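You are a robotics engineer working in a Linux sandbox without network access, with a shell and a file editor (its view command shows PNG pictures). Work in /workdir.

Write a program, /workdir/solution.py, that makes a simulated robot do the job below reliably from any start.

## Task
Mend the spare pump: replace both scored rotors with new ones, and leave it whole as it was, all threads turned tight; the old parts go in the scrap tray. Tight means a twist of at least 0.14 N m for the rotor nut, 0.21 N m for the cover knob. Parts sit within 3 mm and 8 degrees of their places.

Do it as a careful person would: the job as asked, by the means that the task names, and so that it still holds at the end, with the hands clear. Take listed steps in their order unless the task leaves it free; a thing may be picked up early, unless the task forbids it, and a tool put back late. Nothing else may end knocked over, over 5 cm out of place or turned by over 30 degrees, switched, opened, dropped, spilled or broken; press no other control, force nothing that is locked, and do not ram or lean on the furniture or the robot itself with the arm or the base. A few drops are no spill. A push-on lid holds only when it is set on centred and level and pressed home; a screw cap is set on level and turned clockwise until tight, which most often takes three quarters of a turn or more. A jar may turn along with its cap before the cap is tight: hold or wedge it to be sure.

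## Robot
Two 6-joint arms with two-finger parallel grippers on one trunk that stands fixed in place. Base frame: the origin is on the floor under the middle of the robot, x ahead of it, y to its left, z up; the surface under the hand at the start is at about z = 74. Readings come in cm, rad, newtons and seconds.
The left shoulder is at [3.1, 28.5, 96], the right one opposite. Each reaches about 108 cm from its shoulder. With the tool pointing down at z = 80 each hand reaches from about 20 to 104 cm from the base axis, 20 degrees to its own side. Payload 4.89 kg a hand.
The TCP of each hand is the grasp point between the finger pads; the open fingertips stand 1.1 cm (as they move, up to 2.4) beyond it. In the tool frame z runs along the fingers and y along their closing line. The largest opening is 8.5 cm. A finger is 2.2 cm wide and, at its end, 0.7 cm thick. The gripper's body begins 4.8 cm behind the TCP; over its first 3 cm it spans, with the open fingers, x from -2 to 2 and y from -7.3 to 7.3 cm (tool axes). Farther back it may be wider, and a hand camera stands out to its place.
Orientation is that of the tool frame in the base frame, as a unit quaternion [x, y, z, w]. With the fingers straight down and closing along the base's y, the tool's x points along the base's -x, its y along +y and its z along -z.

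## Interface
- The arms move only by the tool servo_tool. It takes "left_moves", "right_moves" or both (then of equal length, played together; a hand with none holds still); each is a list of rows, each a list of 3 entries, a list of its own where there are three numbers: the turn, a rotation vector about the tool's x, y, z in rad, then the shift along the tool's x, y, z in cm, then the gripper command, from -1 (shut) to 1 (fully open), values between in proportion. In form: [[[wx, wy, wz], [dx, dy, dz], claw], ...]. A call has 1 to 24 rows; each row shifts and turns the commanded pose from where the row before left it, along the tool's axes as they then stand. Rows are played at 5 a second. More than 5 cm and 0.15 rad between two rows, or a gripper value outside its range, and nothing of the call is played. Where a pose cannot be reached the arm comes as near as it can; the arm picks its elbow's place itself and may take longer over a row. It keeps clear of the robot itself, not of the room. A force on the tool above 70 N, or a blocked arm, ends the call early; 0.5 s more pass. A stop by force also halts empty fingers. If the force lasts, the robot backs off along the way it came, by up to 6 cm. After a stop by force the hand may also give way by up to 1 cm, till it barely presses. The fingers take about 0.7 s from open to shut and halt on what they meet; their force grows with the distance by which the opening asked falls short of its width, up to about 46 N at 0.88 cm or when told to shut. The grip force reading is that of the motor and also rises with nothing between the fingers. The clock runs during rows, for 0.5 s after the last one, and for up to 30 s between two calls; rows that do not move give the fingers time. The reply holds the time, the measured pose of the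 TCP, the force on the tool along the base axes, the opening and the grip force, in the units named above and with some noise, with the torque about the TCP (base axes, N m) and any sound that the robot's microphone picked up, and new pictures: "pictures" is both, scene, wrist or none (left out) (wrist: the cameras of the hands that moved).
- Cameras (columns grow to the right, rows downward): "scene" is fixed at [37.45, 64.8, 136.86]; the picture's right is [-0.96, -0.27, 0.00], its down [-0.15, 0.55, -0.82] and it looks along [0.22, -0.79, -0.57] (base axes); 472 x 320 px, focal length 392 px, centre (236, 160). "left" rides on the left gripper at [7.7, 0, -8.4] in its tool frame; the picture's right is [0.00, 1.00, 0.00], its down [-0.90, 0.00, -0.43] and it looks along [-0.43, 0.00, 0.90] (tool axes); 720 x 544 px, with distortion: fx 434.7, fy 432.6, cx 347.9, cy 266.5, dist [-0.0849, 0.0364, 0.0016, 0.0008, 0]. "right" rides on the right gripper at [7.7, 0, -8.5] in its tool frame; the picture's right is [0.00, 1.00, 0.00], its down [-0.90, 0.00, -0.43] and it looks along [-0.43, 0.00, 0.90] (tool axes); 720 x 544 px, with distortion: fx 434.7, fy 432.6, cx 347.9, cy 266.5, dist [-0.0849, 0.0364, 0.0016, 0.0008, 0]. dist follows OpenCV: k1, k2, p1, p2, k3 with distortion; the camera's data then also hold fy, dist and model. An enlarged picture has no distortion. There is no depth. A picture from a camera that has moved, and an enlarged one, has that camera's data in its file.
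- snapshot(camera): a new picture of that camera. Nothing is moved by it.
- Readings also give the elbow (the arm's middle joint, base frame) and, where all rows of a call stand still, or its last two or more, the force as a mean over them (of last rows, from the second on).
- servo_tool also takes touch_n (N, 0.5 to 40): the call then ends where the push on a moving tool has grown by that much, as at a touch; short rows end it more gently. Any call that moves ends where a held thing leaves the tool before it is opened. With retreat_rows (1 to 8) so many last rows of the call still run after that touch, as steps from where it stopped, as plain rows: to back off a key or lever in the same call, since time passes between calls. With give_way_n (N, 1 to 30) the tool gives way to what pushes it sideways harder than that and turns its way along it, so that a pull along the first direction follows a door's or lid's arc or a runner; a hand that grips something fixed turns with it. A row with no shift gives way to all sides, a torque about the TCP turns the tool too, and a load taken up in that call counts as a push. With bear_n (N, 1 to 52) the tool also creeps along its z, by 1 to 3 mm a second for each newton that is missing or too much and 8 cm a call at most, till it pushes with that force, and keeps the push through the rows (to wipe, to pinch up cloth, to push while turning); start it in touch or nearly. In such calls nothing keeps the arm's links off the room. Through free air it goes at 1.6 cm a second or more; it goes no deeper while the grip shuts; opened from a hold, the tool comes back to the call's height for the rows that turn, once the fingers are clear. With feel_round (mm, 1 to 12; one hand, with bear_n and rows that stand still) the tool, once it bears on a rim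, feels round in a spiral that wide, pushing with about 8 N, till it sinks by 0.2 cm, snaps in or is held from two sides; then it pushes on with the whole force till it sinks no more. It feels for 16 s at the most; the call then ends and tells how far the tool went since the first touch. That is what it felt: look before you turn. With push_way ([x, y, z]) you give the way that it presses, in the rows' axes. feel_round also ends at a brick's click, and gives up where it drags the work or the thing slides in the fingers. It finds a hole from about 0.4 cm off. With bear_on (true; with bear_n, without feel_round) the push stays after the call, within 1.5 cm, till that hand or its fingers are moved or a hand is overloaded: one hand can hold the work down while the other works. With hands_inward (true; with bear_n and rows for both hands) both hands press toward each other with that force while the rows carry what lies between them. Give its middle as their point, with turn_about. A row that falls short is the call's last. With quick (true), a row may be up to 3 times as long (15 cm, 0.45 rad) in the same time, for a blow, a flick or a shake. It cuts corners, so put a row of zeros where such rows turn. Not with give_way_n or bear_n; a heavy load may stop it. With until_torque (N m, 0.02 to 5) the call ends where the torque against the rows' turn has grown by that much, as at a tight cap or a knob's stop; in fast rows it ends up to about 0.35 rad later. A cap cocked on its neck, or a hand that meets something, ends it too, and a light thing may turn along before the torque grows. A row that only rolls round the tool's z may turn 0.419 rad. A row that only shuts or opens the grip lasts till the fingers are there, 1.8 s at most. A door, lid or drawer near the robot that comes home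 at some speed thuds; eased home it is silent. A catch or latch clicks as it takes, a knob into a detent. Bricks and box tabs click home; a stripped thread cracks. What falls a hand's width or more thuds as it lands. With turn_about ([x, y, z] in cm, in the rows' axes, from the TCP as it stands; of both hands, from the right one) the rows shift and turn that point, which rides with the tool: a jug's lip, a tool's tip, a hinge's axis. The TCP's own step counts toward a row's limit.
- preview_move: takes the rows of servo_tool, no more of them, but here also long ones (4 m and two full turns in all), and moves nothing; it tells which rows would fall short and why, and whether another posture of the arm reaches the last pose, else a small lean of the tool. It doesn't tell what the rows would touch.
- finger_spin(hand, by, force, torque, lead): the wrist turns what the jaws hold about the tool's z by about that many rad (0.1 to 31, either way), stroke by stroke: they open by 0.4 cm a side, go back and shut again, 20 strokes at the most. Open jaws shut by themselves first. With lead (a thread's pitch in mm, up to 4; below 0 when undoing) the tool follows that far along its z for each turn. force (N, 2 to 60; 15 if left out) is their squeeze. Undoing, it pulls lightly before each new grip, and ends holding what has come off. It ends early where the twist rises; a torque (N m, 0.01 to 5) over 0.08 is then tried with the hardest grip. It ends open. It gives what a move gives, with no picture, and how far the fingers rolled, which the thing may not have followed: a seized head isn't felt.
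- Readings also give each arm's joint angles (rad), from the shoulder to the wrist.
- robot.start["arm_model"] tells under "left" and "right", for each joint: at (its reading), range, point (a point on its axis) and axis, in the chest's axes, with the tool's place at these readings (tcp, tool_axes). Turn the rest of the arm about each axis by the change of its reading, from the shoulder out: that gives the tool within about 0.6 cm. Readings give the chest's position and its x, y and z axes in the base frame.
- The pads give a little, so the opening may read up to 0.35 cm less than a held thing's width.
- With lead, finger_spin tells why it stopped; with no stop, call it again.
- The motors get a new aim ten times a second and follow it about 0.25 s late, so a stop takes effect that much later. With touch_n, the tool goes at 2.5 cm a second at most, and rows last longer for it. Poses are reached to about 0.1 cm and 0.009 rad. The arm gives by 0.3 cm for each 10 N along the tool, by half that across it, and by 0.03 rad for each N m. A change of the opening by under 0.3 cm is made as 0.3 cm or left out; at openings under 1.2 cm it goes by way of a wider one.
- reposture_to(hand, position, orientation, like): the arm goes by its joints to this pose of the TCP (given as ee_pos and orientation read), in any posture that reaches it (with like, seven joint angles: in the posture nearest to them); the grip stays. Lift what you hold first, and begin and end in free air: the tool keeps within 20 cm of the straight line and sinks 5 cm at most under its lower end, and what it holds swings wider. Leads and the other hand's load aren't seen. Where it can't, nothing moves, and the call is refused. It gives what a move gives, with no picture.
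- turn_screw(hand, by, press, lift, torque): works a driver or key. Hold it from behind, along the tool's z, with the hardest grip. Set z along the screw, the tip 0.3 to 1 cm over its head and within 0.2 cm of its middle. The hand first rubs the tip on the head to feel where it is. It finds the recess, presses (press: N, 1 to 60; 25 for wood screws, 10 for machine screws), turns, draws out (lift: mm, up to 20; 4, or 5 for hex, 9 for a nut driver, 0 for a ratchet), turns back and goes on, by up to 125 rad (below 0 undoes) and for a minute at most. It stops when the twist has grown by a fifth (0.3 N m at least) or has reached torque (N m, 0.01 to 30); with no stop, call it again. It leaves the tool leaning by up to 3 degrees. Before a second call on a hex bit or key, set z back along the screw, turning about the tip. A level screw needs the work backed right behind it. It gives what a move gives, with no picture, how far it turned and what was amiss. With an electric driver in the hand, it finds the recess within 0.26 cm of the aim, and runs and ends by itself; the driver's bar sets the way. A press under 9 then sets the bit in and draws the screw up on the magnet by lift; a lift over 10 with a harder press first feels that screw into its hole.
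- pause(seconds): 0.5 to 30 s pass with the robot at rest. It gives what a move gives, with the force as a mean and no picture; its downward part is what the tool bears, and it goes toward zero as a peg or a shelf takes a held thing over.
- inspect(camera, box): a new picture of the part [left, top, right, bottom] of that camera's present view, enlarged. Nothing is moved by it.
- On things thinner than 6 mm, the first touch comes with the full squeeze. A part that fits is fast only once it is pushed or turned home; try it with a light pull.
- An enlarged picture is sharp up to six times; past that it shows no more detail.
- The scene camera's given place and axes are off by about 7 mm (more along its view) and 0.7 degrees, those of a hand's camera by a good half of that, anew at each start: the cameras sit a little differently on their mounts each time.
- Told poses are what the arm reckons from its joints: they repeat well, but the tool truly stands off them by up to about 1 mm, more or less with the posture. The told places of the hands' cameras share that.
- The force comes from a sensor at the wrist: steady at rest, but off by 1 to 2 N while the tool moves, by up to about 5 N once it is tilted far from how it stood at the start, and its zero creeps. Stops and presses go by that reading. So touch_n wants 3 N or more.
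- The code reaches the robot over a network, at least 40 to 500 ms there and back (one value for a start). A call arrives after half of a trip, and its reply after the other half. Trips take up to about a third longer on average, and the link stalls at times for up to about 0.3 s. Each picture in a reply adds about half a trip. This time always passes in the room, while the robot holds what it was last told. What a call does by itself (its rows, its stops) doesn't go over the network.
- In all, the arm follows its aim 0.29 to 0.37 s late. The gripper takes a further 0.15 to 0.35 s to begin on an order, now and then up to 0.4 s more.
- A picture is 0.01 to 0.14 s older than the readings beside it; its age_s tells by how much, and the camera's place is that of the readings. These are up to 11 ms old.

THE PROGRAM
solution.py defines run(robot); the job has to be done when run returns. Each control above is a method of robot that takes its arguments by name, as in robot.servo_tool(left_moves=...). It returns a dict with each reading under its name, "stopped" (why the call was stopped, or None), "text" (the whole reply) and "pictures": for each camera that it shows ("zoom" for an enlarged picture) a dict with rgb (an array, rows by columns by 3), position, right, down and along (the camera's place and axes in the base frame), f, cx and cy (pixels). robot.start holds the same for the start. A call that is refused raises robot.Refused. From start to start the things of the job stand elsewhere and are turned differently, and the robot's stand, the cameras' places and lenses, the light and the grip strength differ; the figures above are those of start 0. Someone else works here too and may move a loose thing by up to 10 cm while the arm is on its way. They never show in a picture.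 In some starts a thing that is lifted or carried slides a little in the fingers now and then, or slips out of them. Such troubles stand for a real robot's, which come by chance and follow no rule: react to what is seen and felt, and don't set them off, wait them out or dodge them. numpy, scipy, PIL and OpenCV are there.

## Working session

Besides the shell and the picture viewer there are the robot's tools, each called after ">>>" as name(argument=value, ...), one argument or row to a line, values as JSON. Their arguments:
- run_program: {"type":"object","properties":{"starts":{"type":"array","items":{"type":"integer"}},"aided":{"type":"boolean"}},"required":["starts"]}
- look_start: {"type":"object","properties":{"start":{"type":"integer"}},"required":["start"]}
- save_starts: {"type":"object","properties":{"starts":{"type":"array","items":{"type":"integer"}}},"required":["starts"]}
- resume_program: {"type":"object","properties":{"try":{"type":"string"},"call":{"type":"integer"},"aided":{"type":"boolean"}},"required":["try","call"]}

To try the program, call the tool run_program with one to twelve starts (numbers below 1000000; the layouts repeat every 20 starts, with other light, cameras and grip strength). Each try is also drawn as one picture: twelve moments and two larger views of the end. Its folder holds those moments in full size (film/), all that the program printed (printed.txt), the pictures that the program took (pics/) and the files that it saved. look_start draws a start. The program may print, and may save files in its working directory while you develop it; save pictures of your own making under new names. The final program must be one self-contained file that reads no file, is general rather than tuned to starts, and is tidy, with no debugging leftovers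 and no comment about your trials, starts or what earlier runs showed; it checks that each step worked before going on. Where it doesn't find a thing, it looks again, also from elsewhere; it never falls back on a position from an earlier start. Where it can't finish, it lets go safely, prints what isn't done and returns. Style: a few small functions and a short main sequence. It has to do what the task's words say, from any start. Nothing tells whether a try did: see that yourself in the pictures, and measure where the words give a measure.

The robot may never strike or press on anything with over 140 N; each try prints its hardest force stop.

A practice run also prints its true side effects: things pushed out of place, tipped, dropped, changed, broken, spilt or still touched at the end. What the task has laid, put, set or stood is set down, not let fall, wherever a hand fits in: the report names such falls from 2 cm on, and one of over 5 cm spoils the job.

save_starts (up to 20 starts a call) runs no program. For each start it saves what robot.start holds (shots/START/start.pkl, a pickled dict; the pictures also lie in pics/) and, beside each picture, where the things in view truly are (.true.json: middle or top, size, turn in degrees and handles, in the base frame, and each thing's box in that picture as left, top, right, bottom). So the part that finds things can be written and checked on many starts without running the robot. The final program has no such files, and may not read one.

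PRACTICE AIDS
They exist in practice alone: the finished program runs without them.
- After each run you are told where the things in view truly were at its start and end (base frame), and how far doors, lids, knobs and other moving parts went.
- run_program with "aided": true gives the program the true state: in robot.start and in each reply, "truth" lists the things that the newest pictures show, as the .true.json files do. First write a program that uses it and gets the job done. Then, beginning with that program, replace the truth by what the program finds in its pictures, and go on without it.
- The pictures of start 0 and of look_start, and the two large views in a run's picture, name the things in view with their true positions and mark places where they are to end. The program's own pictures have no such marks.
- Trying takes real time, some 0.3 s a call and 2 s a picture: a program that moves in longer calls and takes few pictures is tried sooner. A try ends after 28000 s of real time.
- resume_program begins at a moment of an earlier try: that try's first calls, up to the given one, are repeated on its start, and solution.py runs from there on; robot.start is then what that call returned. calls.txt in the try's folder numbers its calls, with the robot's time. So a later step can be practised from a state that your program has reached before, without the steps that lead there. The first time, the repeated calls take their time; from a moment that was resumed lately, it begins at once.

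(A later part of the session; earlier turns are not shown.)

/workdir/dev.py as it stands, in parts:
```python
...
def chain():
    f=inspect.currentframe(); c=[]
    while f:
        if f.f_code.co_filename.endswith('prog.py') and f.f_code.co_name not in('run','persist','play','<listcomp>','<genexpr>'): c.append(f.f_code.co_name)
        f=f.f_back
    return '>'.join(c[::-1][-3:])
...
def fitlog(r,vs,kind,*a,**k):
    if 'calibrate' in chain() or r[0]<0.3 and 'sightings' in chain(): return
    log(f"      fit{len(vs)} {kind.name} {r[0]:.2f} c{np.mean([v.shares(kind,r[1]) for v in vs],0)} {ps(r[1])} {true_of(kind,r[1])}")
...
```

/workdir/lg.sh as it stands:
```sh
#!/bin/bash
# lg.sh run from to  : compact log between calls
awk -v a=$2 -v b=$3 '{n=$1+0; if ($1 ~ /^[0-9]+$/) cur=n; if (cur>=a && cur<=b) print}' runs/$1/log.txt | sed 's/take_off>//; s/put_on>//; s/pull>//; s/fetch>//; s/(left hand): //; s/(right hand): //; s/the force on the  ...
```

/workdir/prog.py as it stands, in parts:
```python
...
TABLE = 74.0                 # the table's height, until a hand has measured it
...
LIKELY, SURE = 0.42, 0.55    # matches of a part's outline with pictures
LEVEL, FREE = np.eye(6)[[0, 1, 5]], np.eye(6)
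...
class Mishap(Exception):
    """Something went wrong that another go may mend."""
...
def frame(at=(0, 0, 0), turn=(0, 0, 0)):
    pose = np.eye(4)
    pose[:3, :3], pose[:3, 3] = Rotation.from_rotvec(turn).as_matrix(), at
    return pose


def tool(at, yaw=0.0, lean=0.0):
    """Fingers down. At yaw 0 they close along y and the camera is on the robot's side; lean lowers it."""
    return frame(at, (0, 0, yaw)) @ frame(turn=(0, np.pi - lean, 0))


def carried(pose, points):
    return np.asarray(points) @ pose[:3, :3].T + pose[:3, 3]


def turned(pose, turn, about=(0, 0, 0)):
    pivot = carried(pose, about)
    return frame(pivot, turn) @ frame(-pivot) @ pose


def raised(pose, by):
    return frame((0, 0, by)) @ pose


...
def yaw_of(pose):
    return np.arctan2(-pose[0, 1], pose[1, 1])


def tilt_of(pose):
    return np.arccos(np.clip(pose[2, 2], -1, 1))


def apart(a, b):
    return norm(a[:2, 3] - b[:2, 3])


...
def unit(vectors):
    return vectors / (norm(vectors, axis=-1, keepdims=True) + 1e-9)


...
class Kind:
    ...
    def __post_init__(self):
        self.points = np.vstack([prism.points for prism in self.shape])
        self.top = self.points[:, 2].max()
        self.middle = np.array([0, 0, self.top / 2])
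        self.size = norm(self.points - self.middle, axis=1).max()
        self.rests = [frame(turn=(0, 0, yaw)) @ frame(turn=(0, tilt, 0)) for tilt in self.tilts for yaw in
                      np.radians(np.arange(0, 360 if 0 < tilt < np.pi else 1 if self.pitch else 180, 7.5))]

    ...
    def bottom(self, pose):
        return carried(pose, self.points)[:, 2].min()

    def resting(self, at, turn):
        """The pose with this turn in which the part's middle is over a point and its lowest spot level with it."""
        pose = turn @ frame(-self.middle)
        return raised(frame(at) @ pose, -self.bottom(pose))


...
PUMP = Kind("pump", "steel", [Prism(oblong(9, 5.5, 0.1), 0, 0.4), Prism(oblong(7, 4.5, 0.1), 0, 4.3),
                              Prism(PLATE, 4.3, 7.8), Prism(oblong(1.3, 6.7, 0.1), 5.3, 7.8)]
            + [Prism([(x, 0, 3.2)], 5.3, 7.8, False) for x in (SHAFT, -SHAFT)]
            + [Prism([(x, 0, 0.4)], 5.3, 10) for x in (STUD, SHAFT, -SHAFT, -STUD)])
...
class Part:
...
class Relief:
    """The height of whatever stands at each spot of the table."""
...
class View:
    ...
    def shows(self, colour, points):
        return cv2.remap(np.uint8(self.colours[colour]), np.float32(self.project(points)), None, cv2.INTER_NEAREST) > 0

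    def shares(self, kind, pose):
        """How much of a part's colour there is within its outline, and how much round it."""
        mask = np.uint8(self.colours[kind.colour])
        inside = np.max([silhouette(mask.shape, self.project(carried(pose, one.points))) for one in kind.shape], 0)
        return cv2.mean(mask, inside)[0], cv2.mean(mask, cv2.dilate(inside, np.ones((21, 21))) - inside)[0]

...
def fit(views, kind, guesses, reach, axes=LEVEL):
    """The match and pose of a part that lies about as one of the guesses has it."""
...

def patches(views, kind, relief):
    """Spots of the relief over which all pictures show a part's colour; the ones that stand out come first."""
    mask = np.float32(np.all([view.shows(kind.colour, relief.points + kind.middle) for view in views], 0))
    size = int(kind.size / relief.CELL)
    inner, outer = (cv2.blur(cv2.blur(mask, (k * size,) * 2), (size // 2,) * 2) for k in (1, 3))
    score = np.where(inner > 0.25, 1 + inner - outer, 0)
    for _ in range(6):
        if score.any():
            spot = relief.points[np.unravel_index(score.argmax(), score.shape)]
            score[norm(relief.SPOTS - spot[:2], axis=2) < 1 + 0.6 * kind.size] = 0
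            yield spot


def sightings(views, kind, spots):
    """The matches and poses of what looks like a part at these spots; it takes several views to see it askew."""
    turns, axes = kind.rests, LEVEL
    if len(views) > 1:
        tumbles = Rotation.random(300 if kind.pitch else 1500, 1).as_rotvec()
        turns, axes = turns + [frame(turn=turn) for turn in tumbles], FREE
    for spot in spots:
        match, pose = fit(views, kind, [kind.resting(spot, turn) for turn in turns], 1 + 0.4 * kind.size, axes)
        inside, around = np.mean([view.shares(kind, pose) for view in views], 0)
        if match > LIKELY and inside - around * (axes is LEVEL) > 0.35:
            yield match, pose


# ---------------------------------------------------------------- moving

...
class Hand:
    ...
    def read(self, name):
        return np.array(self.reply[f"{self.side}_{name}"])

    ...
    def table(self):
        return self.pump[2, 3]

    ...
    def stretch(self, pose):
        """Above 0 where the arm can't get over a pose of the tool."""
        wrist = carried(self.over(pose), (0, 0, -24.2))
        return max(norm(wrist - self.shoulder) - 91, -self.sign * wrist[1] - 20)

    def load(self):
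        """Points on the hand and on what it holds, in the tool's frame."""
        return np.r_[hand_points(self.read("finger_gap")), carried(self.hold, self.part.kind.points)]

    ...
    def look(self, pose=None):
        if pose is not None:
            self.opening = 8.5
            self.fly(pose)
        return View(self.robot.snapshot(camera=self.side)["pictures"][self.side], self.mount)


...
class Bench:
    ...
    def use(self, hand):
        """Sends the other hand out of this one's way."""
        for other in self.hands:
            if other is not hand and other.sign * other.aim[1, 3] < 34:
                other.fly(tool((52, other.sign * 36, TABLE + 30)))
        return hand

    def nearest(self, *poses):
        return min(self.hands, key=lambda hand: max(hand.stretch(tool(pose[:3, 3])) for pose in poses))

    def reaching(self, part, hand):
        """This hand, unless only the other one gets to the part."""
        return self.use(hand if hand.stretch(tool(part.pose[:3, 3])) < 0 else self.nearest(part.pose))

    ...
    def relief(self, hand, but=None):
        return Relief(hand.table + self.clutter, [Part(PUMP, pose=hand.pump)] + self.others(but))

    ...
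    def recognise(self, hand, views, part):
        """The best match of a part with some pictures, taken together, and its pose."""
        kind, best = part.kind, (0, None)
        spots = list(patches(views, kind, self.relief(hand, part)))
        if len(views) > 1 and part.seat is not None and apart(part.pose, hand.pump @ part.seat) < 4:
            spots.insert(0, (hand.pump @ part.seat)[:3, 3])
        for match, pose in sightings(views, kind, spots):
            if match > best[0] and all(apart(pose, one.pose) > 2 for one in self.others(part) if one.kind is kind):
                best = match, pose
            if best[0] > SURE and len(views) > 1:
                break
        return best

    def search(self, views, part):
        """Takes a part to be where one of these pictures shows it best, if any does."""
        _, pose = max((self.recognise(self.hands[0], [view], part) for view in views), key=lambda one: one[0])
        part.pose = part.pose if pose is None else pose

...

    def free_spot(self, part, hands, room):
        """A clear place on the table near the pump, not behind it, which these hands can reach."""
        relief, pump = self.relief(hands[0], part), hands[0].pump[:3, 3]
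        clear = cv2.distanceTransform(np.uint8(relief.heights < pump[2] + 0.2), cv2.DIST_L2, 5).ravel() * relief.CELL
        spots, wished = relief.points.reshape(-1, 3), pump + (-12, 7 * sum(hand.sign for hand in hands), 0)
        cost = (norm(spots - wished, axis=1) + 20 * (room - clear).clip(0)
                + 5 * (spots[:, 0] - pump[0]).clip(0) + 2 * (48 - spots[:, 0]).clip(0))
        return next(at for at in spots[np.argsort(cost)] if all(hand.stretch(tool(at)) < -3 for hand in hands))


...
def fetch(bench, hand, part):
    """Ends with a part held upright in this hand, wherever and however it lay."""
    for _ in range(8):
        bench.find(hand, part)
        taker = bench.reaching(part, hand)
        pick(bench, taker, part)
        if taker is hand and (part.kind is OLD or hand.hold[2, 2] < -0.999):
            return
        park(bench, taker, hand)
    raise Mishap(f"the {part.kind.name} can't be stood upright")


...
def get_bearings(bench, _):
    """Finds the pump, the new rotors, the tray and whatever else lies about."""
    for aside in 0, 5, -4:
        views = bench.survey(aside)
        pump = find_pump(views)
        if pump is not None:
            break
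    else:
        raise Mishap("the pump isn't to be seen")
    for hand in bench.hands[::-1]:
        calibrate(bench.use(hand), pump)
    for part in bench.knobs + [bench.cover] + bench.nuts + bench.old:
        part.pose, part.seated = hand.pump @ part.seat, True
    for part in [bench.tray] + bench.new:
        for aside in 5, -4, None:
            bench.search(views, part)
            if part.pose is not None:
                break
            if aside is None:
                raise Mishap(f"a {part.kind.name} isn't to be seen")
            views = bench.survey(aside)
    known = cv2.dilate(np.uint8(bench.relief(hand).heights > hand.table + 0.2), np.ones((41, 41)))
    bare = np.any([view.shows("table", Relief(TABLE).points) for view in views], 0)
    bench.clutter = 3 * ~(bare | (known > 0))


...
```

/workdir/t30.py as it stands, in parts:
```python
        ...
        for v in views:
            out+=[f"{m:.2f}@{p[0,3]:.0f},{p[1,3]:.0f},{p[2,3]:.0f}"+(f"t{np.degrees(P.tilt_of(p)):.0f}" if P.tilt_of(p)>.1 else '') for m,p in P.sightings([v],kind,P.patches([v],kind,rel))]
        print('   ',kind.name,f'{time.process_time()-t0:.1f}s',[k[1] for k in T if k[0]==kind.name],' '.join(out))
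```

View /workdir/runs/013_start10/film.png

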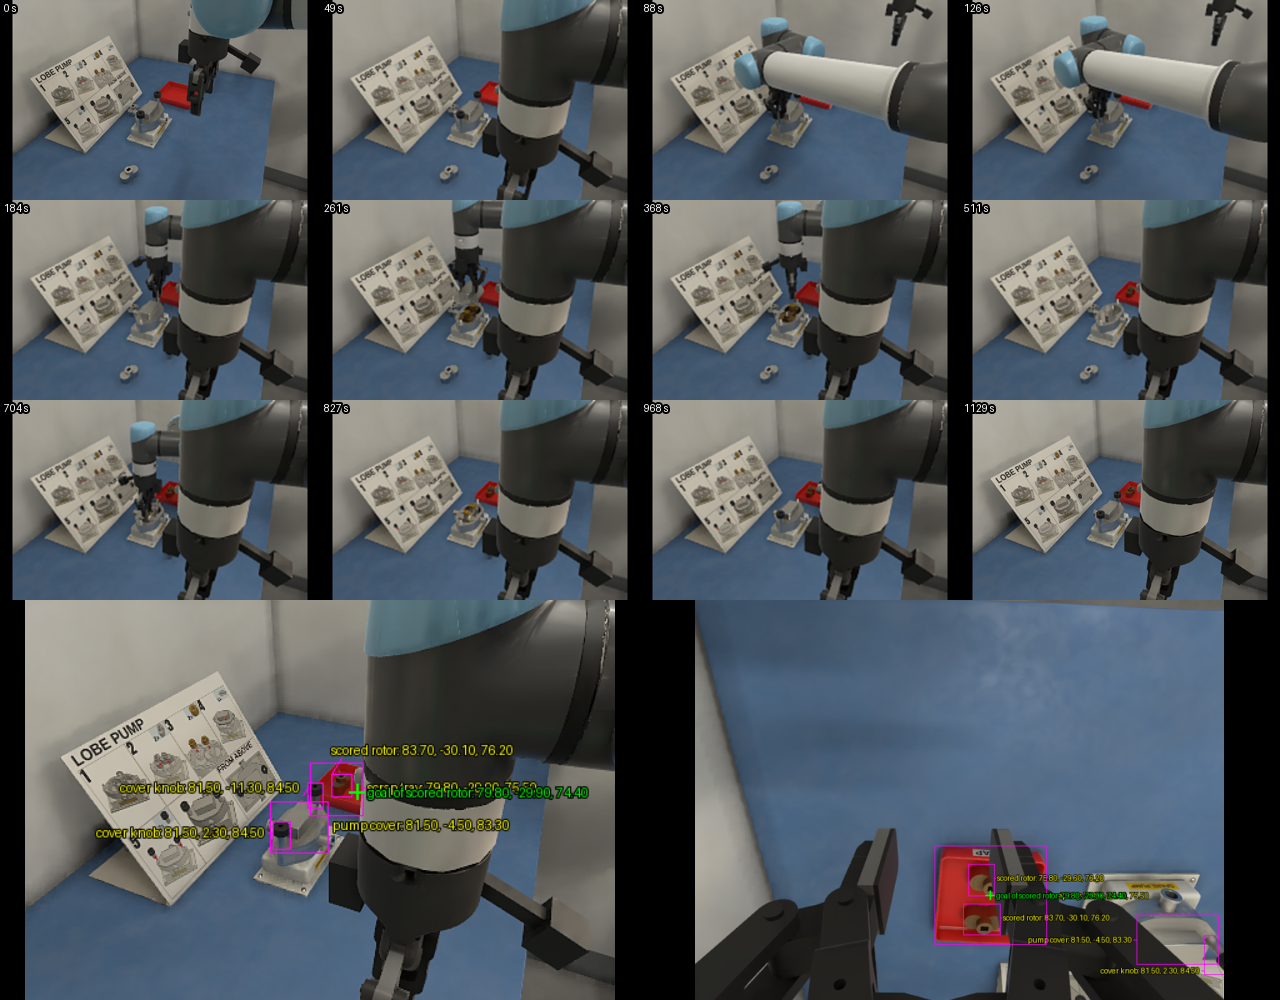

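```bash
cd /workdir && python - <<'EOF'
s=open('prog.py').read()
a=s.index('def patches(views'); b=s.index('# ---------------------------------------------------------------- moving')
s=s[:a]+'''def patches(views, kind, relief):
    """Spots of the relief over which all pictures show a patch of a part's colour and about its size."""
    mask = np.uint8(np.all([view.shows(kind.colour, relief.points + kind.middle) for view in views], 0))
    mask = cv2.morphologyEx(mask, cv2.MORPH_OPEN, np.ones((3, 3)))
    if len(views) > 1 and kind.colour == PUMP.colour:
        tile = int(1.5 * kind.reach / relief.CELL)
        mask[::tile] = mask[:, ::tile] = 0
    _, _, boxes, middles = cv2.connectedComponentsWithStats(mask)
    return [relief.points[round(row), round(column)] for (column, row), area in zip(middles, boxes[:, -1])
            if 0.15 < area * (relief.CELL / kind.size) ** 2 < 5]


def sightings(views, kind, spots):
    """The matches and poses of what looks like a part at these spots; it takes several views to see it askew."""
    rounds, axes = [kind.rests], LEVEL
    if len(views) > 1:
        tumbles = Rotation.random(300 if kind.pitch else 1500, 1).as_rotvec()
        rounds, axes = [kind.rests, [frame(turn=turn) for turn in tumbles]], FREE
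    for turns, spot in product(rounds, spots):
        match, pose = fit(views, kind, [kind.resting(spot, turn) for turn in turns], kind.reach, axes)
        inside, around = np.mean([view.shares(kind, pose) for view in views], 0)
        if match > LIKELY and inside > 0.4 and (around < 0.25 or axes is FREE):
            yield match, pose


'''+s[b:]
s=s.replace("""        self.size = norm(self.points - self.middle, axis=1).max()
""","""        self.size = norm(self.points - self.middle, axis=1).max()
        self.reach = 1 + 0.4 * self.size
""")
s=s.replace("""        spots = list(patches(views, kind, self.relief(hand, part)))
        if len(views) > 1 and part.seat is not None and apart(part.pose, hand.pump @ part.seat) < 4:
            spots.insert(0, (hand.pump @ part.seat)[:3, 3])
""","""        spots = patches(views, kind, self.relief(hand, part))
        if len(views) > 1:
            spots += [] if part.seat is None else [(hand.pump @ part.seat)[:3, 3]]
            spots = sorted(spots, key=lambda spot: apart(frame(spot), part.pose))[:12]
""")
open('prog.py','w').write(s)
s=open('t30.py').read()
s=s.replace("01[13]_","013_").replace('''if P.tilt_of(p)>.1 else '') for''','''if P.tilt_of(p)>.1 else '')+str(np.array(v.shares(kind,p))) for''')
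open('t30.py','w').write(s)
EOF
python t30.py
```

```text
013_start0 pump [70.86  0.12 74.  ] 90.2 3.5s
    scrap tray 0.7s ['None', '[67.4, -28.2, 75.5]'] 0.52@67,-29,74[0.79 0.03] 0.72@67,-29,74[0.79 0.05]
    new rotor 12.6s ['[49.4, 18.1, 75.8]', '[68.9, 14.5, 75.8]'] 0.44@69,-3,76t90[0.47 0.21] 0.63@69,15,74[0.76 0.  ] 0.64@49,18,74[0.97 0.06] 0.68@69,15,74[0.91 0.01] 0.60@49,18,74[0.73 0.02] 0.44@111,-33,76t90[0.8  0.23] 0.64@69,15,74[0.81 0.  ] 0.44@64,6,76t90[0.51 0.19] 0.44@70,6,76t90[0.52 0.12] 0.61@68,14,74[0.57 0.  ] 0.59@49,18,74[0.55 0.  ] 0.64@68,14,74[0.69 0.  ]
013_start10 pump [81.33 -4.25 74.  ] 90.0 1.6s
    scrap tray 0.8s ['None', '[79.8, -29.9, 75.5]'] 0.62@80,-30,74[0.91 0.  ]
    new rotor 10.9s ['[92.9, -11.1, 75.8]', '[77.4, 18.3, 75.8]'] 0.45@72,-6,76t90[0.6 0.1] 0.60@77,19,74[0.64 0.01] 0.43@90,-2,76t90[0.53 0.16] 0.66@77,19,74[0.86 0.  ] 0.63@77,19,74[0.77 0.02] 0.48@69,3,76t90[0.53 0.08] 0.61@92,-12,74[0.65 0.13] 0.68@102,18,76t90[0.45 0.07] 0.59@77,17,74[0.71 0.  ]
013_start15 pump [81.17  0.42 74.  ] 90.1 3.1s
    scrap tray 0.4s ['None', '[79.1, -36.3, 75.5]'] 0.59@79,-36,74[0.77 0.  ]
    new rotor 9.9s ['[72.0, 2.4, 75.8]', '[75.8, 19.9, 75.8]'] 0.62@71,3,74[0.66 0.01] 0.63@75,20,74[0.67 0.  ] 0.68@71,3,74[0.79 0.01] 0.72@75,20,74[0.93 0.02] 0.68@71,3,74[0.89 0.01] 0.59@75,20,74[0.68 0.01] 0.71@72,2,74[0.74 0.01] 0.66@72,2,74[0.86 0.01] 0.63@76,20,74[0.58 0.  ]
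013_start3 pump [76.38  0.69 74.  ] 90.1 2.8s
    scrap tray 0.7s ['None'] 0.66@81,-27,74[0.98 0.07] 0.51@81,-27,74[0.97 0.03]
    new rotor 11.4s ['[87.6, -3.3, 75.8]', '[65.1, -8.3, 75.8]'] 0.52@64,-8,74[0.62 0.05] 0.48@69,-5,76t90[0.48 0.19] 0.56@64,-8,74[0.6 0. ] 0.49@65,-8,74[0.76 0.01] 0.55@87,-3,74[0.64 0.18] 0.57@65,-8,74[0.78 0.01] 0.49@74,10,76t90[0.61 0.11] 0.57@65,-8,74[0.84 0.04] 0.48@92,5,76t90[0.6 0.1] 0.63@65,-8,74[0.94 0.05] 0.60@88,-3,74[0.7  0.07]
013_start4 pump [61.62  0.56 74.  ] 89.9 6.1s
    scrap tray 0.4s ['None', '[70.6, -35.3, 75.5]'] 0.57@70,-35,74[0.5 0. ] 0.69@71,-36,74[0.96 0.  ]
    new rotor 8.0s ['[50.0, 28.5, 75.8]', '[48.7, 13.2, 75.8]'] 0.67@49,13,74[0.97 0.05] 0.70@50,29,74[0.86 0.02] 0.48@49,13,74[0.61 0.  ] 0.61@50,29,74[0.74 0.02] 0.44@92,47,76t90[0.58 0.09] 0.46@74,6,76t90[0.56 0.18] 0.66@49,13,74[0.71 0.  ]
013_start6 pump [81.51  0.07 74.  ] 89.7 2.5s
    scrap tray 1.1s ['None', '[75.9, -21.2, 75.5]'] 0.49@76,-22,74[0.94 0.01] 0.70@76,-22,74[0.96 0.04] 0.63@76,-22,74[0.95 0.  ]
    new rotor 9.6s ['[68.5, 14.5, 75.8]', '[92.8, 19.3, 75.8]'] 0.49@70,-4,76t90[0.42 0.06] 0.52@68,15,74[0.73 0.01] 0.64@69,15,74[0.95 0.03] 0.57@92,19,74[0.7  0.01] 0.67@69,14,74[0.87 0.01] 0.45@72,5,76t90[0.52 0.08] 0.58@69,14,74[0.63 0.  ] 0.43@69,14,74[0.56 0.  ] 0.69@69,14,74[0.79 0.01]
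```

```bash
cd /workdir && python - <<'EOF'
s=open('prog.py').read()
a=s.index('def sightings(views'); b=s.index('# ---------------------------------------------------------------- moving')
s=s[:a]+'''def recognise(views, kind, spots, twins):
    """The best match of a part at one of these spots, and its pose; it takes several views to see it askew."""
    rounds, axes, best = [kind.rests], LEVEL, (LIKELY, None)
    if len(views) > 1:
        tumbles = Rotation.random(300 if kind.pitch else 1500, 1).as_rotvec()
        rounds, axes = [kind.rests, [frame(turn=turn) for turn in tumbles]], FREE
    for turns, spot in product(rounds, spots):
        match, pose = fit(views, kind, [kind.resting(spot, turn) for turn in turns], kind.reach, axes)
        inside, around = np.mean([view.shares(kind, pose) for view in views], 0)
        if axes is LEVEL:
            match -= (around > 0.25) + 0.2 * (tilt_of(pose) > 0.1) * (inside < 0.65)
        if match > best[0] and inside > 0.4 and all(apart(pose, twin) > 2 for twin in twins):
            best = match, pose
        if best[0] > SURE and axes is FREE:
            break
    return best


'''+s[b:]
a=s.index('    def reaching(self'); b=s.index('    def free_spot')
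s=s[:a]+'''    def reaching(self, pose, hand):
        """This hand, unless only the other one gets there."""
        return self.use(hand if hand.stretch(tool(pose[:3, 3])) < 0 else self.nearest(pose))

    def others(self, but):
        return [part for part in self.parts if part is not but and part.pose is not None]

    def relief(self, hand, but=None):
        return Relief(hand.table + self.clutter, [Part(PUMP, pose=hand.pump)] + self.others(but))

    def survey(self, aside):
        return [self.use(hand).look(tool((x, hand.sign * (y + aside), TABLE + z), 0, lean)) for hand in self.hands
                for x, y, z, lean in ((55, 16, 34, -0.35), (73, 21, 34, -0.35), (74, 4, 31, 0))]

    def spot(self, hand, views, part, lead=None):
        """The match and pose of a part in some pictures, taken together."""
        spots = patches(views, part.kind, self.relief(hand, part))
        if lead is not None:
            spots += [] if part.seat is None else [(hand.pump @ part.seat)[:3, 3]]
            spots = sorted(spots, key=lambda spot: apart(frame(spot), lead))[:12]
        return recognise(views, part.kind, spots, [one.pose for one in self.others(part) if one.kind is part.kind])

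    def leads(self, views, part):
        """Where each of these pictures shows something like a part; the likeliest place comes first."""
        found = sorted((self.spot(self.hands[0], [view], part) for view in views), key=lambda one: -one[0])
        return [pose for _, pose in found if pose is not None]

    def find(self, hand, part):
        """Makes sure how a part lies: by a look from above, else from three sides, else all over the table."""
        if part.seated:
            part.pose = self.use(hand).pump @ part.seat
            return
        leads, tried = [part.pose], []
        for aside in 0, 5, -4, 9, -8, 2, 7:
            leads = [lead for lead in leads if lead is not None and all(apart(lead, one) > 5 for one in tried)]
            if not leads:
                leads = self.leads(self.survey(aside), part)
                continue
            hand, tried = self.reaching(leads[0], hand), tried + leads[:1]
            views = [hand.look(hand.lookout(carried(leads[0], part.kind.middle)))]
            match, pose = self.spot(hand, views, part)
            leads.insert(1, pose)
            if match < SURE or tilt_of(pose) > 0.1:
                views += [hand.look(turned(hand.aim, (0, 0, by))) for by in (-1.6, 3.2)]
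                match, pose = self.spot(hand, views, part, leads[0])
            if pose is not None:
                part.pose = settled(part.kind, pose, hand.table)
                return
        raise Mishap(f"the {part.kind.name} isn't to be seen")

'''+s[b:]
s=s.replace('''    def load(self):''','''    def lookout(self, point):
        """The pose straight over a point, or as near to that as the arm gets."""
        pose = tool((*point[:2], self.table))
        while self.stretch(pose) > 0:
            pose = frame(unit((self.shoulder - pose[:3, 3]) * (1, 1, 0))) @ pose
        return pose

    def load(self):''')
s=s.replace('''# ---------------------------------------------------------------- moving
''','''def settled(kind, pose, table):
    """The pose as seen, but quite upright and right on the table where it is nearly so."""
    if tilt_of(pose) < 0.08:
        pose = frame(carried(pose, kind.middle), (0, 0, yaw_of(pose))) @ frame(-kind.middle)
    height = kind.bottom(pose) - table
    return raised(pose, -height) if height < 0.22 else pose


# ---------------------------------------------------------------- moving
''')
s=s.replace('''        for aside in 5, -4, None:
            bench.search(views, part)
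            if part.pose is not None:
                break
            if aside is None:
                raise Mishap(f"a {part.kind.name} isn't to be seen")
            views = bench.survey(aside)
''','''        part.pose = next(iter(bench.leads(views, part)), None)
        if part.pose is None:
            bench.find(hand, part)
''')
s=s.replace("bench.reaching(part, hand)","bench.reaching(part.pose, hand)")
open('prog.py','w').write(s)
s=open('dev.py').read()
s=s.replace("'sightings' in chain()","'recognise' in chain()")
open('dev.py','w').write(s)
EOF
cat solution.py
```

```text
import sys; sys.path.insert(0,'/workdir')
import dev
run=dev.run
```

>>> run_program(
  starts=[0,10,15,3],
  aided=true,
)

```text
start 0: the program ran to its end; ended at 1275 s after 501 calls; force stops 0; side effects: none; picture: runs/014_start0/film.png
truly, at the start (base frame, cm): new rotor middle [49.4, 18.1, 75.8], turned -159.0 degrees; new rotor middle [68.9, 14.5, 75.8], turned -166.0 degrees; pump cover middle [71.5, 0.5, 83.3], turned -90.0 degrees; cover knob middle [71.5, 7.3, 84.5], turned -90.0 degrees; cover knob middle [71.5, -6.3, 84.5], turned -90.0 degrees; scrap tray top [67.4, -28.2, 74.4], turned -117.0 degrees; scrap tray middle [67.4, -28.2, 75.5], turned -117.0 degrees
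truly, at the end (base frame, cm): pump cover middle [71.4, 0.4, 83.3], turned -90.0 degrees; cover knob middle [71.5, 7.3, 84.5], turned -158.0 degrees; cover knob middle [71.5, -6.3, 84.5], turned -157.0 degrees; scored rotor middle [70.9, -30.0, 76.2], turned -90.0 degrees; scored rotor middle [64.2, -26.4, 76.2], turned -105.0 degrees; scrap tray top [67.4, -28.2, 74.4], turned -117.0 degrees; scrap tray middle [67.4, -28.2, 75.5], turned -117.0 degrees
[286 696s] Mishap: the new rotor isn't between the fingers.
[501 1275s] END cpu 35 mem 513

start 10: the program ran to its end; ended at 1172 s after 509 calls; force stops 0; side effects: none; picture: runs/014_start10/film.png
truly, at the start (base frame, cm): new rotor middle [92.9, -11.1, 75.8], turned -85.0 degrees; new rotor middle [77.4, 18.3, 75.8], turned -111.0 degrees; pump cover middle [81.5, -4.5, 83.3], turned -90.0 degrees; cover knob middle [81.5, 2.3, 84.5], turned -90.0 degrees; cover knob middle [81.5, -11.3, 84.5], turned -90.0 degrees; scrap tray top [79.8, -29.9, 74.4], turned -93.0 degrees; scrap tray middle [79.8, -29.9, 75.5], turned -93.0 degrees
truly, at the end (base frame, cm): pump cover middle [81.5, -4.4, 83.3], turned -90.0 degrees; cover knob middle [81.5, 2.3, 84.5], turned -164.0 degrees; cover knob middle [81.5, -11.3, 84.5], turned -159.0 degrees; scored rotor middle [83.7, -30.1, 76.2], turned -60.0 degrees; scored rotor middle [76.2, -29.5, 76.2], turned -105.0 degrees; scrap tray top [79.8, -29.9, 74.4], turned -93.0 degrees; scrap tray middle [79.8, -29.9, 75.5], turned -93.0 degrees
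[509 1172s] END cpu 31 mem 456

start 15: the program ran to its end; ended at 1276 s after 516 calls; force stops 0; side effects: none; picture: runs/014_start15/film.png
truly, at the start (base frame, cm): new rotor middle [72.0, 2.4, 75.8], turned 92.0 degrees; new rotor middle [75.8, 19.9, 75.8], turned -29.0 degrees; pump cover middle [81.5, 0.5, 83.3], turned -90.0 degrees; cover knob middle [81.5, 7.3, 84.5], turned -90.0 degrees; cover knob middle [81.5, -6.3, 84.5], turned -90.0 degrees; scrap tray top [79.1, -36.3, 74.4], turned -97.0 degrees; scrap tray middle [79.1, -36.3, 75.5], turned -97.0 degrees
truly, at the end (base frame, cm): pump cover middle [81.6, 0.5, 83.3], turned -90.0 degrees; cover knob middle [81.5, 7.3, 84.5], turned -155.0 degrees; scored rotor middle [83.1, -36.8, 76.2], turned -75.0 degrees; scored rotor middle [75.6, -35.9, 76.2], turned -120.0 degrees; scrap tray top [79.1, -36.3, 74.4], turned -97.0 degrees; scrap tray middle [79.1, -36.3, 75.5], turned -97.0 degrees
[317 735s] Mishap: the rotor nut's thread didn't catch.
[516 1276s] END cpu 32 mem 508

start 3: the program ran to its end; ended at 1256 s after 510 calls; force stops 0; side effects: none; picture: runs/014_start3/film.png
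truly, at the start (base frame, cm): new rotor middle [87.6, -3.3, 75.8], turned 34.0 degrees; new rotor middle [65.1, -8.3, 75.8], turned -18.0 degrees; pump cover middle [76.5, 0.5, 83.3], turned -90.0 degrees; cover knob middle [76.5, 7.3, 84.5], turned -90.0 degrees; cover knob middle [76.5, -6.3, 84.5], turned -90.0 degrees; scrap tray top [80.7, -26.6, 74.4], turned -105.0 degrees
truly, at the end (base frame, cm): pump cover middle [76.5, 0.4, 83.3], turned -90.0 degrees; cover knob middle [76.5, 7.3, 84.5], turned -155.0 degrees; cover knob middle [76.5, -6.3, 84.5], turned -158.0 degrees; scored rotor middle [84.5, -27.6, 76.2], turned -75.0 degrees; scored rotor middle [77.2, -25.7, 76.2], turned -105.0 degrees; scrap tray top [80.7, -26.6, 74.4], turned -105.0 degrees; scrap tray middle [80.7, -26.6, 75.5], turned -105.0 degrees
[510 1256s] END cpu 33 mem 490
```

```bash
cd /workdir && cp prog.py prog_v2.py && ./lg.sh 014_start15 296 345 215
```

```text
296 695.0 r let_go>go x6 [81.43 -1.75 93.27] y-17.1 t0.1 e[ 0.03 0.02 -0.04] F[ 0.3 0.6 -1. ] Tz-0.01 g4.05 w0.63 
===== put_on 5 rotor nut after call 296
297 699.0 r use>fly>go x16 [ 52.06 -36.16 103.87] y0.2 t0.4 e[ 0.06 -0.16 -0.13] F[ 0.2 0.8 -0.4] Tz0.0 g4.05 w-0.17 
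298 702.0 l look>fly>go x7 [66.67 24.13 93.47] y-0.1 t0.2 e[ 0.03 -0.09 -0. ] F[-0.4 1.4 -0.7] Tz0.01 g8.51 w0.07 
299 702.0 snapshot {'camera': 'left'} find>look
 fit1 rotor nut 0.82 c[0.61 0. ] [66.63 24.17 73.97] y-3.0 t0.0 | d[-0.07 -0.03 0.02] dy0 T0
 fit1 rotor nut 0.83 c[0.61 0. ] [66.63 24.17 73.97] y-2.9 t0.0 | d[-0.07 -0.03 0.02] dy0 T0
 found rotor nut [66.63 24.17 73.97] y-2.9 t0.0 | d[-0.07 -0.03 0.02] dy0 T0
300 704.5 l grip>fly>go x3 [66.67 24.13 93.44] y-0.1 t0.3 e[ 0.04 -0.05 -0.02] F[-0.1 1.7 -1.1] Tz0.01 g3.72 w0.07 
301 706.0 l grip>lower>go x4 [66.6 24.17 81.54] y-0.1 t0.2 e[-0.04 -0. -0.06] F[-0.7 0.8 -0.4] Tz0.0 g3.72 w0.07 
302 709.0 l pick>grip>lower x11 [66.63 24.16 76.57] y-0.1 t0.3 e[ 0. -0.02 -0.03] F[ 0. 0.3 -1.1] Tz0.0 g3.72 w0.07 {'touch_n': 8} 
303 709.0 snapshot {'camera': 'left'} pick>grip>look
 fit1 rotor nut 0.77 c[0.66 0. ] [66.59 24.17 73.97] y-1.5 t0.0 | d[-0.11 -0.03 0.02] dy0 T0
304 710.5 l pick>grip>go x2 [66.63 24.15 76.57] y1.4 t0.3 e[ 0.04 -0.03 -0.03] F[-0.7 0.7 -0.9] Tz0.0 g3.72 w0.10 
305 712.1 l pick>grip>jaws x1 [66.63 24.16 76.57] y1.4 t0.3 e[ 0.03 -0.02 -0.03] F[-0.5 0.9 -0.8] Tz0.02 g2.2 w0.10 
306 713.5 l carry>go x3 [66.6 24.18 78.02] y1.4 t0.3 e[-0. 0. 0.02] F[-0.9 1.2 -2.1] Tz-0.01 g2.2 w0.10 
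307 716.3 l carry x10 [69.03 20.54 78.02] y159.4 t0.1 e[-0.04 -0.07 0.02] F[-0.7 0.7 -1.4] Tz0.0 g2.2 w2.91 
308 718.3 l carry>go x6 [69.02 20.57 82.95] y159.4 t0.2 e[-0.04 -0.04 -0.05] F[-0.3 1.3 -1.9] Tz0.0 g2.2 w2.91 
309 720.5 l carry x6 [76.4 9.92 83.01] y152.6 t0.2 e[-0.05 0.01 0.01] F[ 0.1 0.9 -1.2] Tz0.0 g2.2 w2.92 
310 722.1 l carry>go x4 [76.4 9.87 85.98] y152.6 t0.2 e[-0.05 -0.04 -0.02] F[ 0.4 0.8 -2.4] Tz0.0 g2.2 w2.92 
311 723.1 l carry x1 [77.61 8.13 86.01] y151.0 t0.2 e[-0.07 0.01 0.01] F[-0.7 1. -1.4] Tz0.0 g2.2 w2.91 
312 724.5 l carry>go x3 [77.66 8.14 87.99] y151.0 t0.2 e[-0.01 0.02 -0.01] F[-1.2 0.3 -1.2] Tz0.0 g2.2 w2.91 
313 725.9 l carry x3 [81.34 2.72 88.01] y147.5 t0.2 e[-0.02 -0.05 0.01] F[ 0.2 0.6 -1.3] Tz0.0 g2.2 w2.90 
314 727.0 l carry>go x2 [81.36 2.75 88. ] y147.6 t0.2 e[-0. -0.02 -0. ] F[-0.4 1.5 -0.9] Tz0.01 g2.2 w2.90 
315 729.6 l lower x12 [81.49 2.72 86.28] y147.6 t0.2 e[ 0.12 -0.06 0.66] F[ 2.6 -0.7 -4.1] Tz0.0 g2.2 w2.90 {'touch_n': 4} 10 TOUCH
316 733.7 l screw_on>stroke x16 [81.56 2.7 86.45] y175.3 t0.3 e[ 0.2 -0.07 0.26] F[ 7.8 0.1 -2.3] Tz-0.01 g2.17 w-2.90 {'until_torque': 0.1} 
317 734.9 l screw_on>comes_off x2 [81.29 2.77 86.62] y175.5 t0.3 e[-0.07 -0. 0.15] F[ 0.5 1. -1.2] Tz-0.01 g2.17 w-2.90 
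## [317 735s] Mishap: the rotor nut's thread didn't catch.
318 736.4 l set_down>carry>go x3 [81.36 2.85 88.17] y175.6 t0.3 e[-0. 0.08 0.17] F[-0.6 1.4 -2.3] Tz-0.01 g2.17 w-2.90 
319 737.5 l park>set_down>carry x2 [77.92 3.98 88.15] y175.2 t0.1 e[-0.02 -0.05 0.15] F[-0.3 0.8 -1.8] Tz0.0 g2.17 w-2.90 
320 738.7 l set_down>carry>go x2 [77.94 3.98 87.1 ] y175.2 t0.1 e[-0. -0.05 0.1 ] F[ 0.3 0.8 -0.9] Tz-0.01 g2.17 w-2.90 
321 739.7 l park>set_down>carry x1 [76.25 4.62 87.1 ] y175.2 t0.1 e[ 0.01 -0.04 0.1 ] F[ 0.2 0.6 -1.2] Tz0.0 g2.17 w-2.90 
322 740.9 l set_down>carry>go x2 [76.22 4.64 86.02] y175.2 t0.1 e[-0.02 -0.02 0.02] F[-0.8 0.9 -1. ] Tz0.01 g2.17 w-2.90 
323 742.1 l park>set_down>carry x2 [72.77 5.9 85.99] y175.2 t0.1 e[-0.04 -0.01 -0.01] F[ 0.1 0.8 -1.3] Tz0.0 g2.17 w-2.91 
324 744.3 l set_down>carry>go x7 [72.8 5.87 80.06] y175.6 t0.3 e[-0.01 -0.04 0.06] F[ 0.2 1.3 -0.5] Tz0.01 g2.17 w-2.90 
325 745.3 l park>set_down>carry x1 [71.15 6.53 80.09] y175.6 t0.2 e[0.04 0. 0.09] F[ 0.2 0.4 -1.5] Tz0.0 g2.17 w-2.90 
326 746.7 l set_down>carry>go x3 [71.14 6.5 78.03] y175.6 t0.2 e[ 0.03 -0.03 0.03] F[-0.4 1.1 -0.9] Tz0.02 g2.17 w-2.90 
327 748.7 l park>set_down>carry x6 [69.39 7.14 78.04] y-94.8 t0.1 e[-0.01 -0.02 0.04] F[ 0.4 0.5 -1.2] Tz0.01 g2.17 w-1.34 
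328 749.9 l set_down>carry>go x2 [69.39 7.14 78.04] y-94.9 t0.1 e[-0.01 -0.02 0.04] F[ 0.2 0.6 -1. ] Tz0.01 g2.17 w-1.34 
329 752.1 l park>set_down>lower x14 [69.43 7.13 76.63] y-94.9 t0.1 e[ 0.03 -0.02 1.56] F[-0.5 0.8 0.2] Tz0.02 g2.17 w-1.34 {'touch_n': 4} 8 TOUCH
330 753.5 l set_down>let_go>jaws x1 [69.43 7.13 76.63] y-94.9 t0.1 e[ 0.03 -0.03 0. ] F[-0.7 0.7 0. ] Tz0.01 g3.69 w-1.34 
331 755.9 l set_down>let_go>go x8 [69.35 7.18 93.4 ] y-94.9 t0.1 e[-0.05 0.02 -0.07] F[ 0. 0.4 -1.5] Tz-0.01 g3.69 w-1.34 
332 759.1 l look>fly>go x9 [69.45 7.23 93.45] y0.3 t0.2 e[ 0.02 0.05 -0.02] F[-0.9 0.8 -1.7] Tz0.0 g8.51 w0.32 
333 759.1 snapshot {'camera': 'left'} find>look
 fit1 rotor nut 0.78 c[0.53 0. ] [67.41 -5.87 75.11] y3.8 t0.0 | d[-0.29 0.63 1.16] dy0 T0
 fit1 rotor nut 0.82 c[0.62 0. ] [69.38 7.08 73.97] y0.2 t0.0 | d[-0.02 0.08 0.02] dy0 T0
 found rotor nut [69.38 7.08 73.97] y0.2 t0.0 | d[-0.02 0.08 0.02] dy0 T0
334 762.0 l grip>fly>go x4 [69.39 7.08 93.46] y-15.1 t0.2 e[ 0.01 -0. -0. ] F[-1. 1.1 -0.8] Tz0.0 g3.72 w0.05 
335 763.6 l grip>lower>go x4 [69.34 7.08 81.57] y-15.1 t0.2 e[-0.04 -0. -0.02] F[-0.7 1.2 -0.7] Tz0.02 g3.69 w0.05 
336 766.7 l pick>grip>lower x11 [69.39 7. 76.63] y-15.1 t0.2 e[ 0.01 -0.08 0.03] F[ 0. -0.1 -0.4] Tz0.02 g3.69 w0.05 {'touch_n': 8} 
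337 766.7 snapshot {'camera': 'left'} pick>grip>look
 fit1 rotor nut 0.77 c[0.67 0. ] [69.32 7.05 73.97] y3.9 t0.0 | d[-0.08 0.05 0.02] dy0 T0
338 768.2 l pick>grip>go x2 [69.28 6.97 76.66] y-11.4 t0.3 e[-0.04 -0.08 0.06] F[-0.8 0.4 -0.8] Tz0.01 g3.69 w0.12 
339 769.8 l pick>grip>jaws x1 [69.27 6.97 76.66] y-11.4 t0.3 e[-0.04 -0.05 0.05] F[-1. 0.1 -0.6] Tz0.02 g2.2 w0.12 
340 771.2 l carry>go x3 [69.3 6.97 77.96] y-11.4 t0.3 e[-0.01 -0.05 -0.04] F[-0.2 0.2 -1.7] Tz-0.01 g2.2 w0.12 
341 774.0 l carry x10 [72.75 5.82 78. ] y147.8 t0.3 e[-0.03 0.03 -0. ] F[-0.3 0.9 -0.8] Tz-0.01 g2.2 w2.90 
342 776.4 l carry>go x8 [72.78 5.81 86.01] y147.7 t0.2 e[0. 0.02 0.01] F[-0.8 0.3 -1. ] Tz0.0 g2.2 w2.90 
343 777.6 l carry x2 [76.23 4.58 85.97] y147.7 t0.2 e[-0.01 0.01 -0.03] F[-0.8 0.9 -1.2] Tz0.0 g2.2 w2.90 
344 778.8 l carry>go x2 [76.23 4.6 87.02] y147.7 t0.2 e[-0.01 0.03 0.02] F[ 0.2 0.8 -1.8] Tz-0.01 g2.2 w2.90 
345 779.8 l carry x1 [77.99 4.01 86.99] y147.7 t0.2 e[ 0.02 0.05 -0.01] F[-1.6 0.6 -1.8] Tz0.01 g2.2 w2.90 
```

```bash
cd /workdir && grep -h "fit[13] " runs/014_*/log.txt | awk '{print}' | grep -v "t90.0" | sed 's/  */ /g' | awk '{k=$2" "$3; m=($3 ~ /^0/)?$3:$4; if($3 ~ /^0/) k=$2; a[k]=a[k]" "m} END{for(k in a) print k, a[k]}' | cut -c1-900; grep -h "feel_round" runs/014_*/log.txt | cut -c1-330
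```

```text
scored rotor  0.67 0.67 0.71 0.40 0.71 0.63 0.61 0.64 0.64 0.36 0.67 0.68 0.71 0.40 0.72 0.67 0.66 0.70 0.38 0.71
rotor nut  0.82 0.83 0.82 0.75 0.83 0.77 0.79 0.55 0.64 0.79 0.78 0.81 0.79 0.74 0.79 0.59 0.66 0.73 0.82 0.83 0.82 0.83 0.77 0.78 0.82 0.77 0.83 0.71 0.78 0.68 0.81 0.83 0.77 0.81 0.76 0.83 0.75
cover knob  0.08 0.67 0.24 0.68 0.35 0.30 0.27 0.24 0.29 0.31 0.31 0.31 0.63 0.29 0.27 0.28 0.27 0.29 0.70 0.29 0.33 0.72 0.27 0.72 0.36 0.30 0.74 0.31 0.27 0.67 0.40 0.25 0.33 0.37 0.64 0.68 0.42 0.33 0.32 0.36 0.64 0.69 0.68 0.42 0.44 0.73 0.71 0.26 0.75 0.37 0.30 0.23 0.30 0.25 0.61 0.64 0.32 0.25 0.30 0.66 0.30 0.64 0.63 0.65 0.68 0.34 0.63 0.37 0.67 0.37 0.37 0.37 0.29 0.30 0.23 0.72 0.36 0.36 0.32 0.29 0.21 0.29 0.74 0.33 0.37 0.37 0.30 0.28 0.54 0.29 0.27 0.75 0.28 0.35 0.26 0.30 0.71 0.31 0.26 0.31 0.64 0.65 0.35 0.36 0.37 0.63 0.68 0.37 0.30 0.66 0.35 0.33 0.34 0.38 0.72 0.31 0.48 0.26 0.28 0.25 0.68 0.32 0.26 0.27 0.64 0.32 0.26 0.31 0.26 0.32 0.37 0.29 0.24 0.38 0.65 0.38 0.29 0.26 0.70 0.34 0.34 0.31 0.64 0.67 0.63 0.67 0.66 0.31 0.73
scrap tray  0.53 0.72 0.63 0.59 0.60 0.62 0.62 0.38 0.62 0.63 0.62 0.62 0.59 0.63 0.63 0.64 0.61 0.38 0.65 0.53 0.62 0.61 0.61 0.62
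new rotor  0.42 0.63 0.64 0.68 0.63 0.65 0.41 0.62 0.57 0.33 0.63 0.42 0.51 0.64 0.63 0.43 0.41 0.54 0.57 0.50 0.67 0.61 0.70 0.16 0.64 0.57 0.60 0.67 0.64 0.61 0.59 0.50 0.50 0.51 0.61 0.47 0.63 0.56 0.62 0.54 0.67 0.56 0.62 0.63 0.69 0.72 0.70 0.59 0.51 0.70 0.67 0.64 0.62 0.48 0.69 0.56 0.70 0.46 0.70 0.67 0.49 0.38 0.64 0.62 0.70 0.56 0.53 0.56 0.50 0.57 0.58 0.56 0.61 0.59 0.45 0.43 0.37 0.57 0.48 0.53 0.59 0.70 0.62 0.66 0.53 0.66 0.58
cover  0.69 0.70 0.58 0.69 0.69 0.60 0.30 0.71 0.30 0.70 0.56 0.31 0.68 0.32 0.67 0.53
312  758.1 l put_on x5 [71.37 -1.82 84.17] y38.2 t1.0 e[-0.02 -0.17 -2.32] F[-1.2 -0.1 -0.8] Tz-0.01 g2.49 w1.09 {'bear_n': 10, 'feel_round': 4} 5 (left hand): it sank and bears again, or is held from two sides; the commanded pose is now th ['the left tool went since the first touch: [-0.01, -0.04, -0.14]']
440 1072.0 l put_on x5 [71.59  7.27 88.52] y148.7 t0.2 e[ 0.1  -0.15 -0.82] F[-0.7 -0.5  0.8] Tz-0.03 g2.88 w2.90 {'bear_n': 10, 'feel_round': 4} 5 (left hand): it sank and bears again, or is held from two sides; the commanded pose is now th ['the left tool went since the first touch: [0.03, -0.07, -0.74]']
278  617.9 l put_on x5 [81.42 -2.34 84.33] y-84.5 t0.5 e[-0.08 -0.12 -1.97] F[ 0.9 -0.7 -2.8] Tz0.0 g2.5 w-1.10 {'bear_n': 10, 'feel_round': 4} 5 (left hand): it sank and bears again, or is held from two sides; the commanded pose is now th ['the left tool went since the first touch: [-0.06, -0.04, -0.05]']
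433 1019.9 l put_on x5 [81.58  0.7  85.09] y-89.8 t0.2 e[ 0.16  0.12 -2.05] F[-0.6  0.7 -1.6] Tz-0.06 g3.8 w-1.22 {'bear_n': 10, 'feel_round': 4} 5 (left hand): it sank and bears again, or is held from two sides; the commanded pose is now th ['the left tool went since the first touch: [0.12, 0.14, -0.03]']
454 1059.5 l put_on x5 [81.57  7.21 88.47] y150.6 t0.7 e[ 0.18 -0.1  -0.94] F[0.6 0.2 0.5] Tz-0.01 g2.89 w2.90 {'bear_n': 10, 'feel_round': 4} 5 (left hand): it sank and bears again, or is held from two sides; the commanded pose is now th ['the left tool went since the first touch: [0.26, -0.1, -0.93]']
494 1192.7 r put_on x5 [81.5  -6.29 88.36] y-179.2 t0.2 e[ 0.12  0.04 -0.8 ] F[2.8 1.6 1.9] Tz-0.02 g2.89 w-2.88 {'bear_n': 10, 'feel_round': 4}  ['the right tool went since the first touch: [0.02, 0.0, -0.05]']
```

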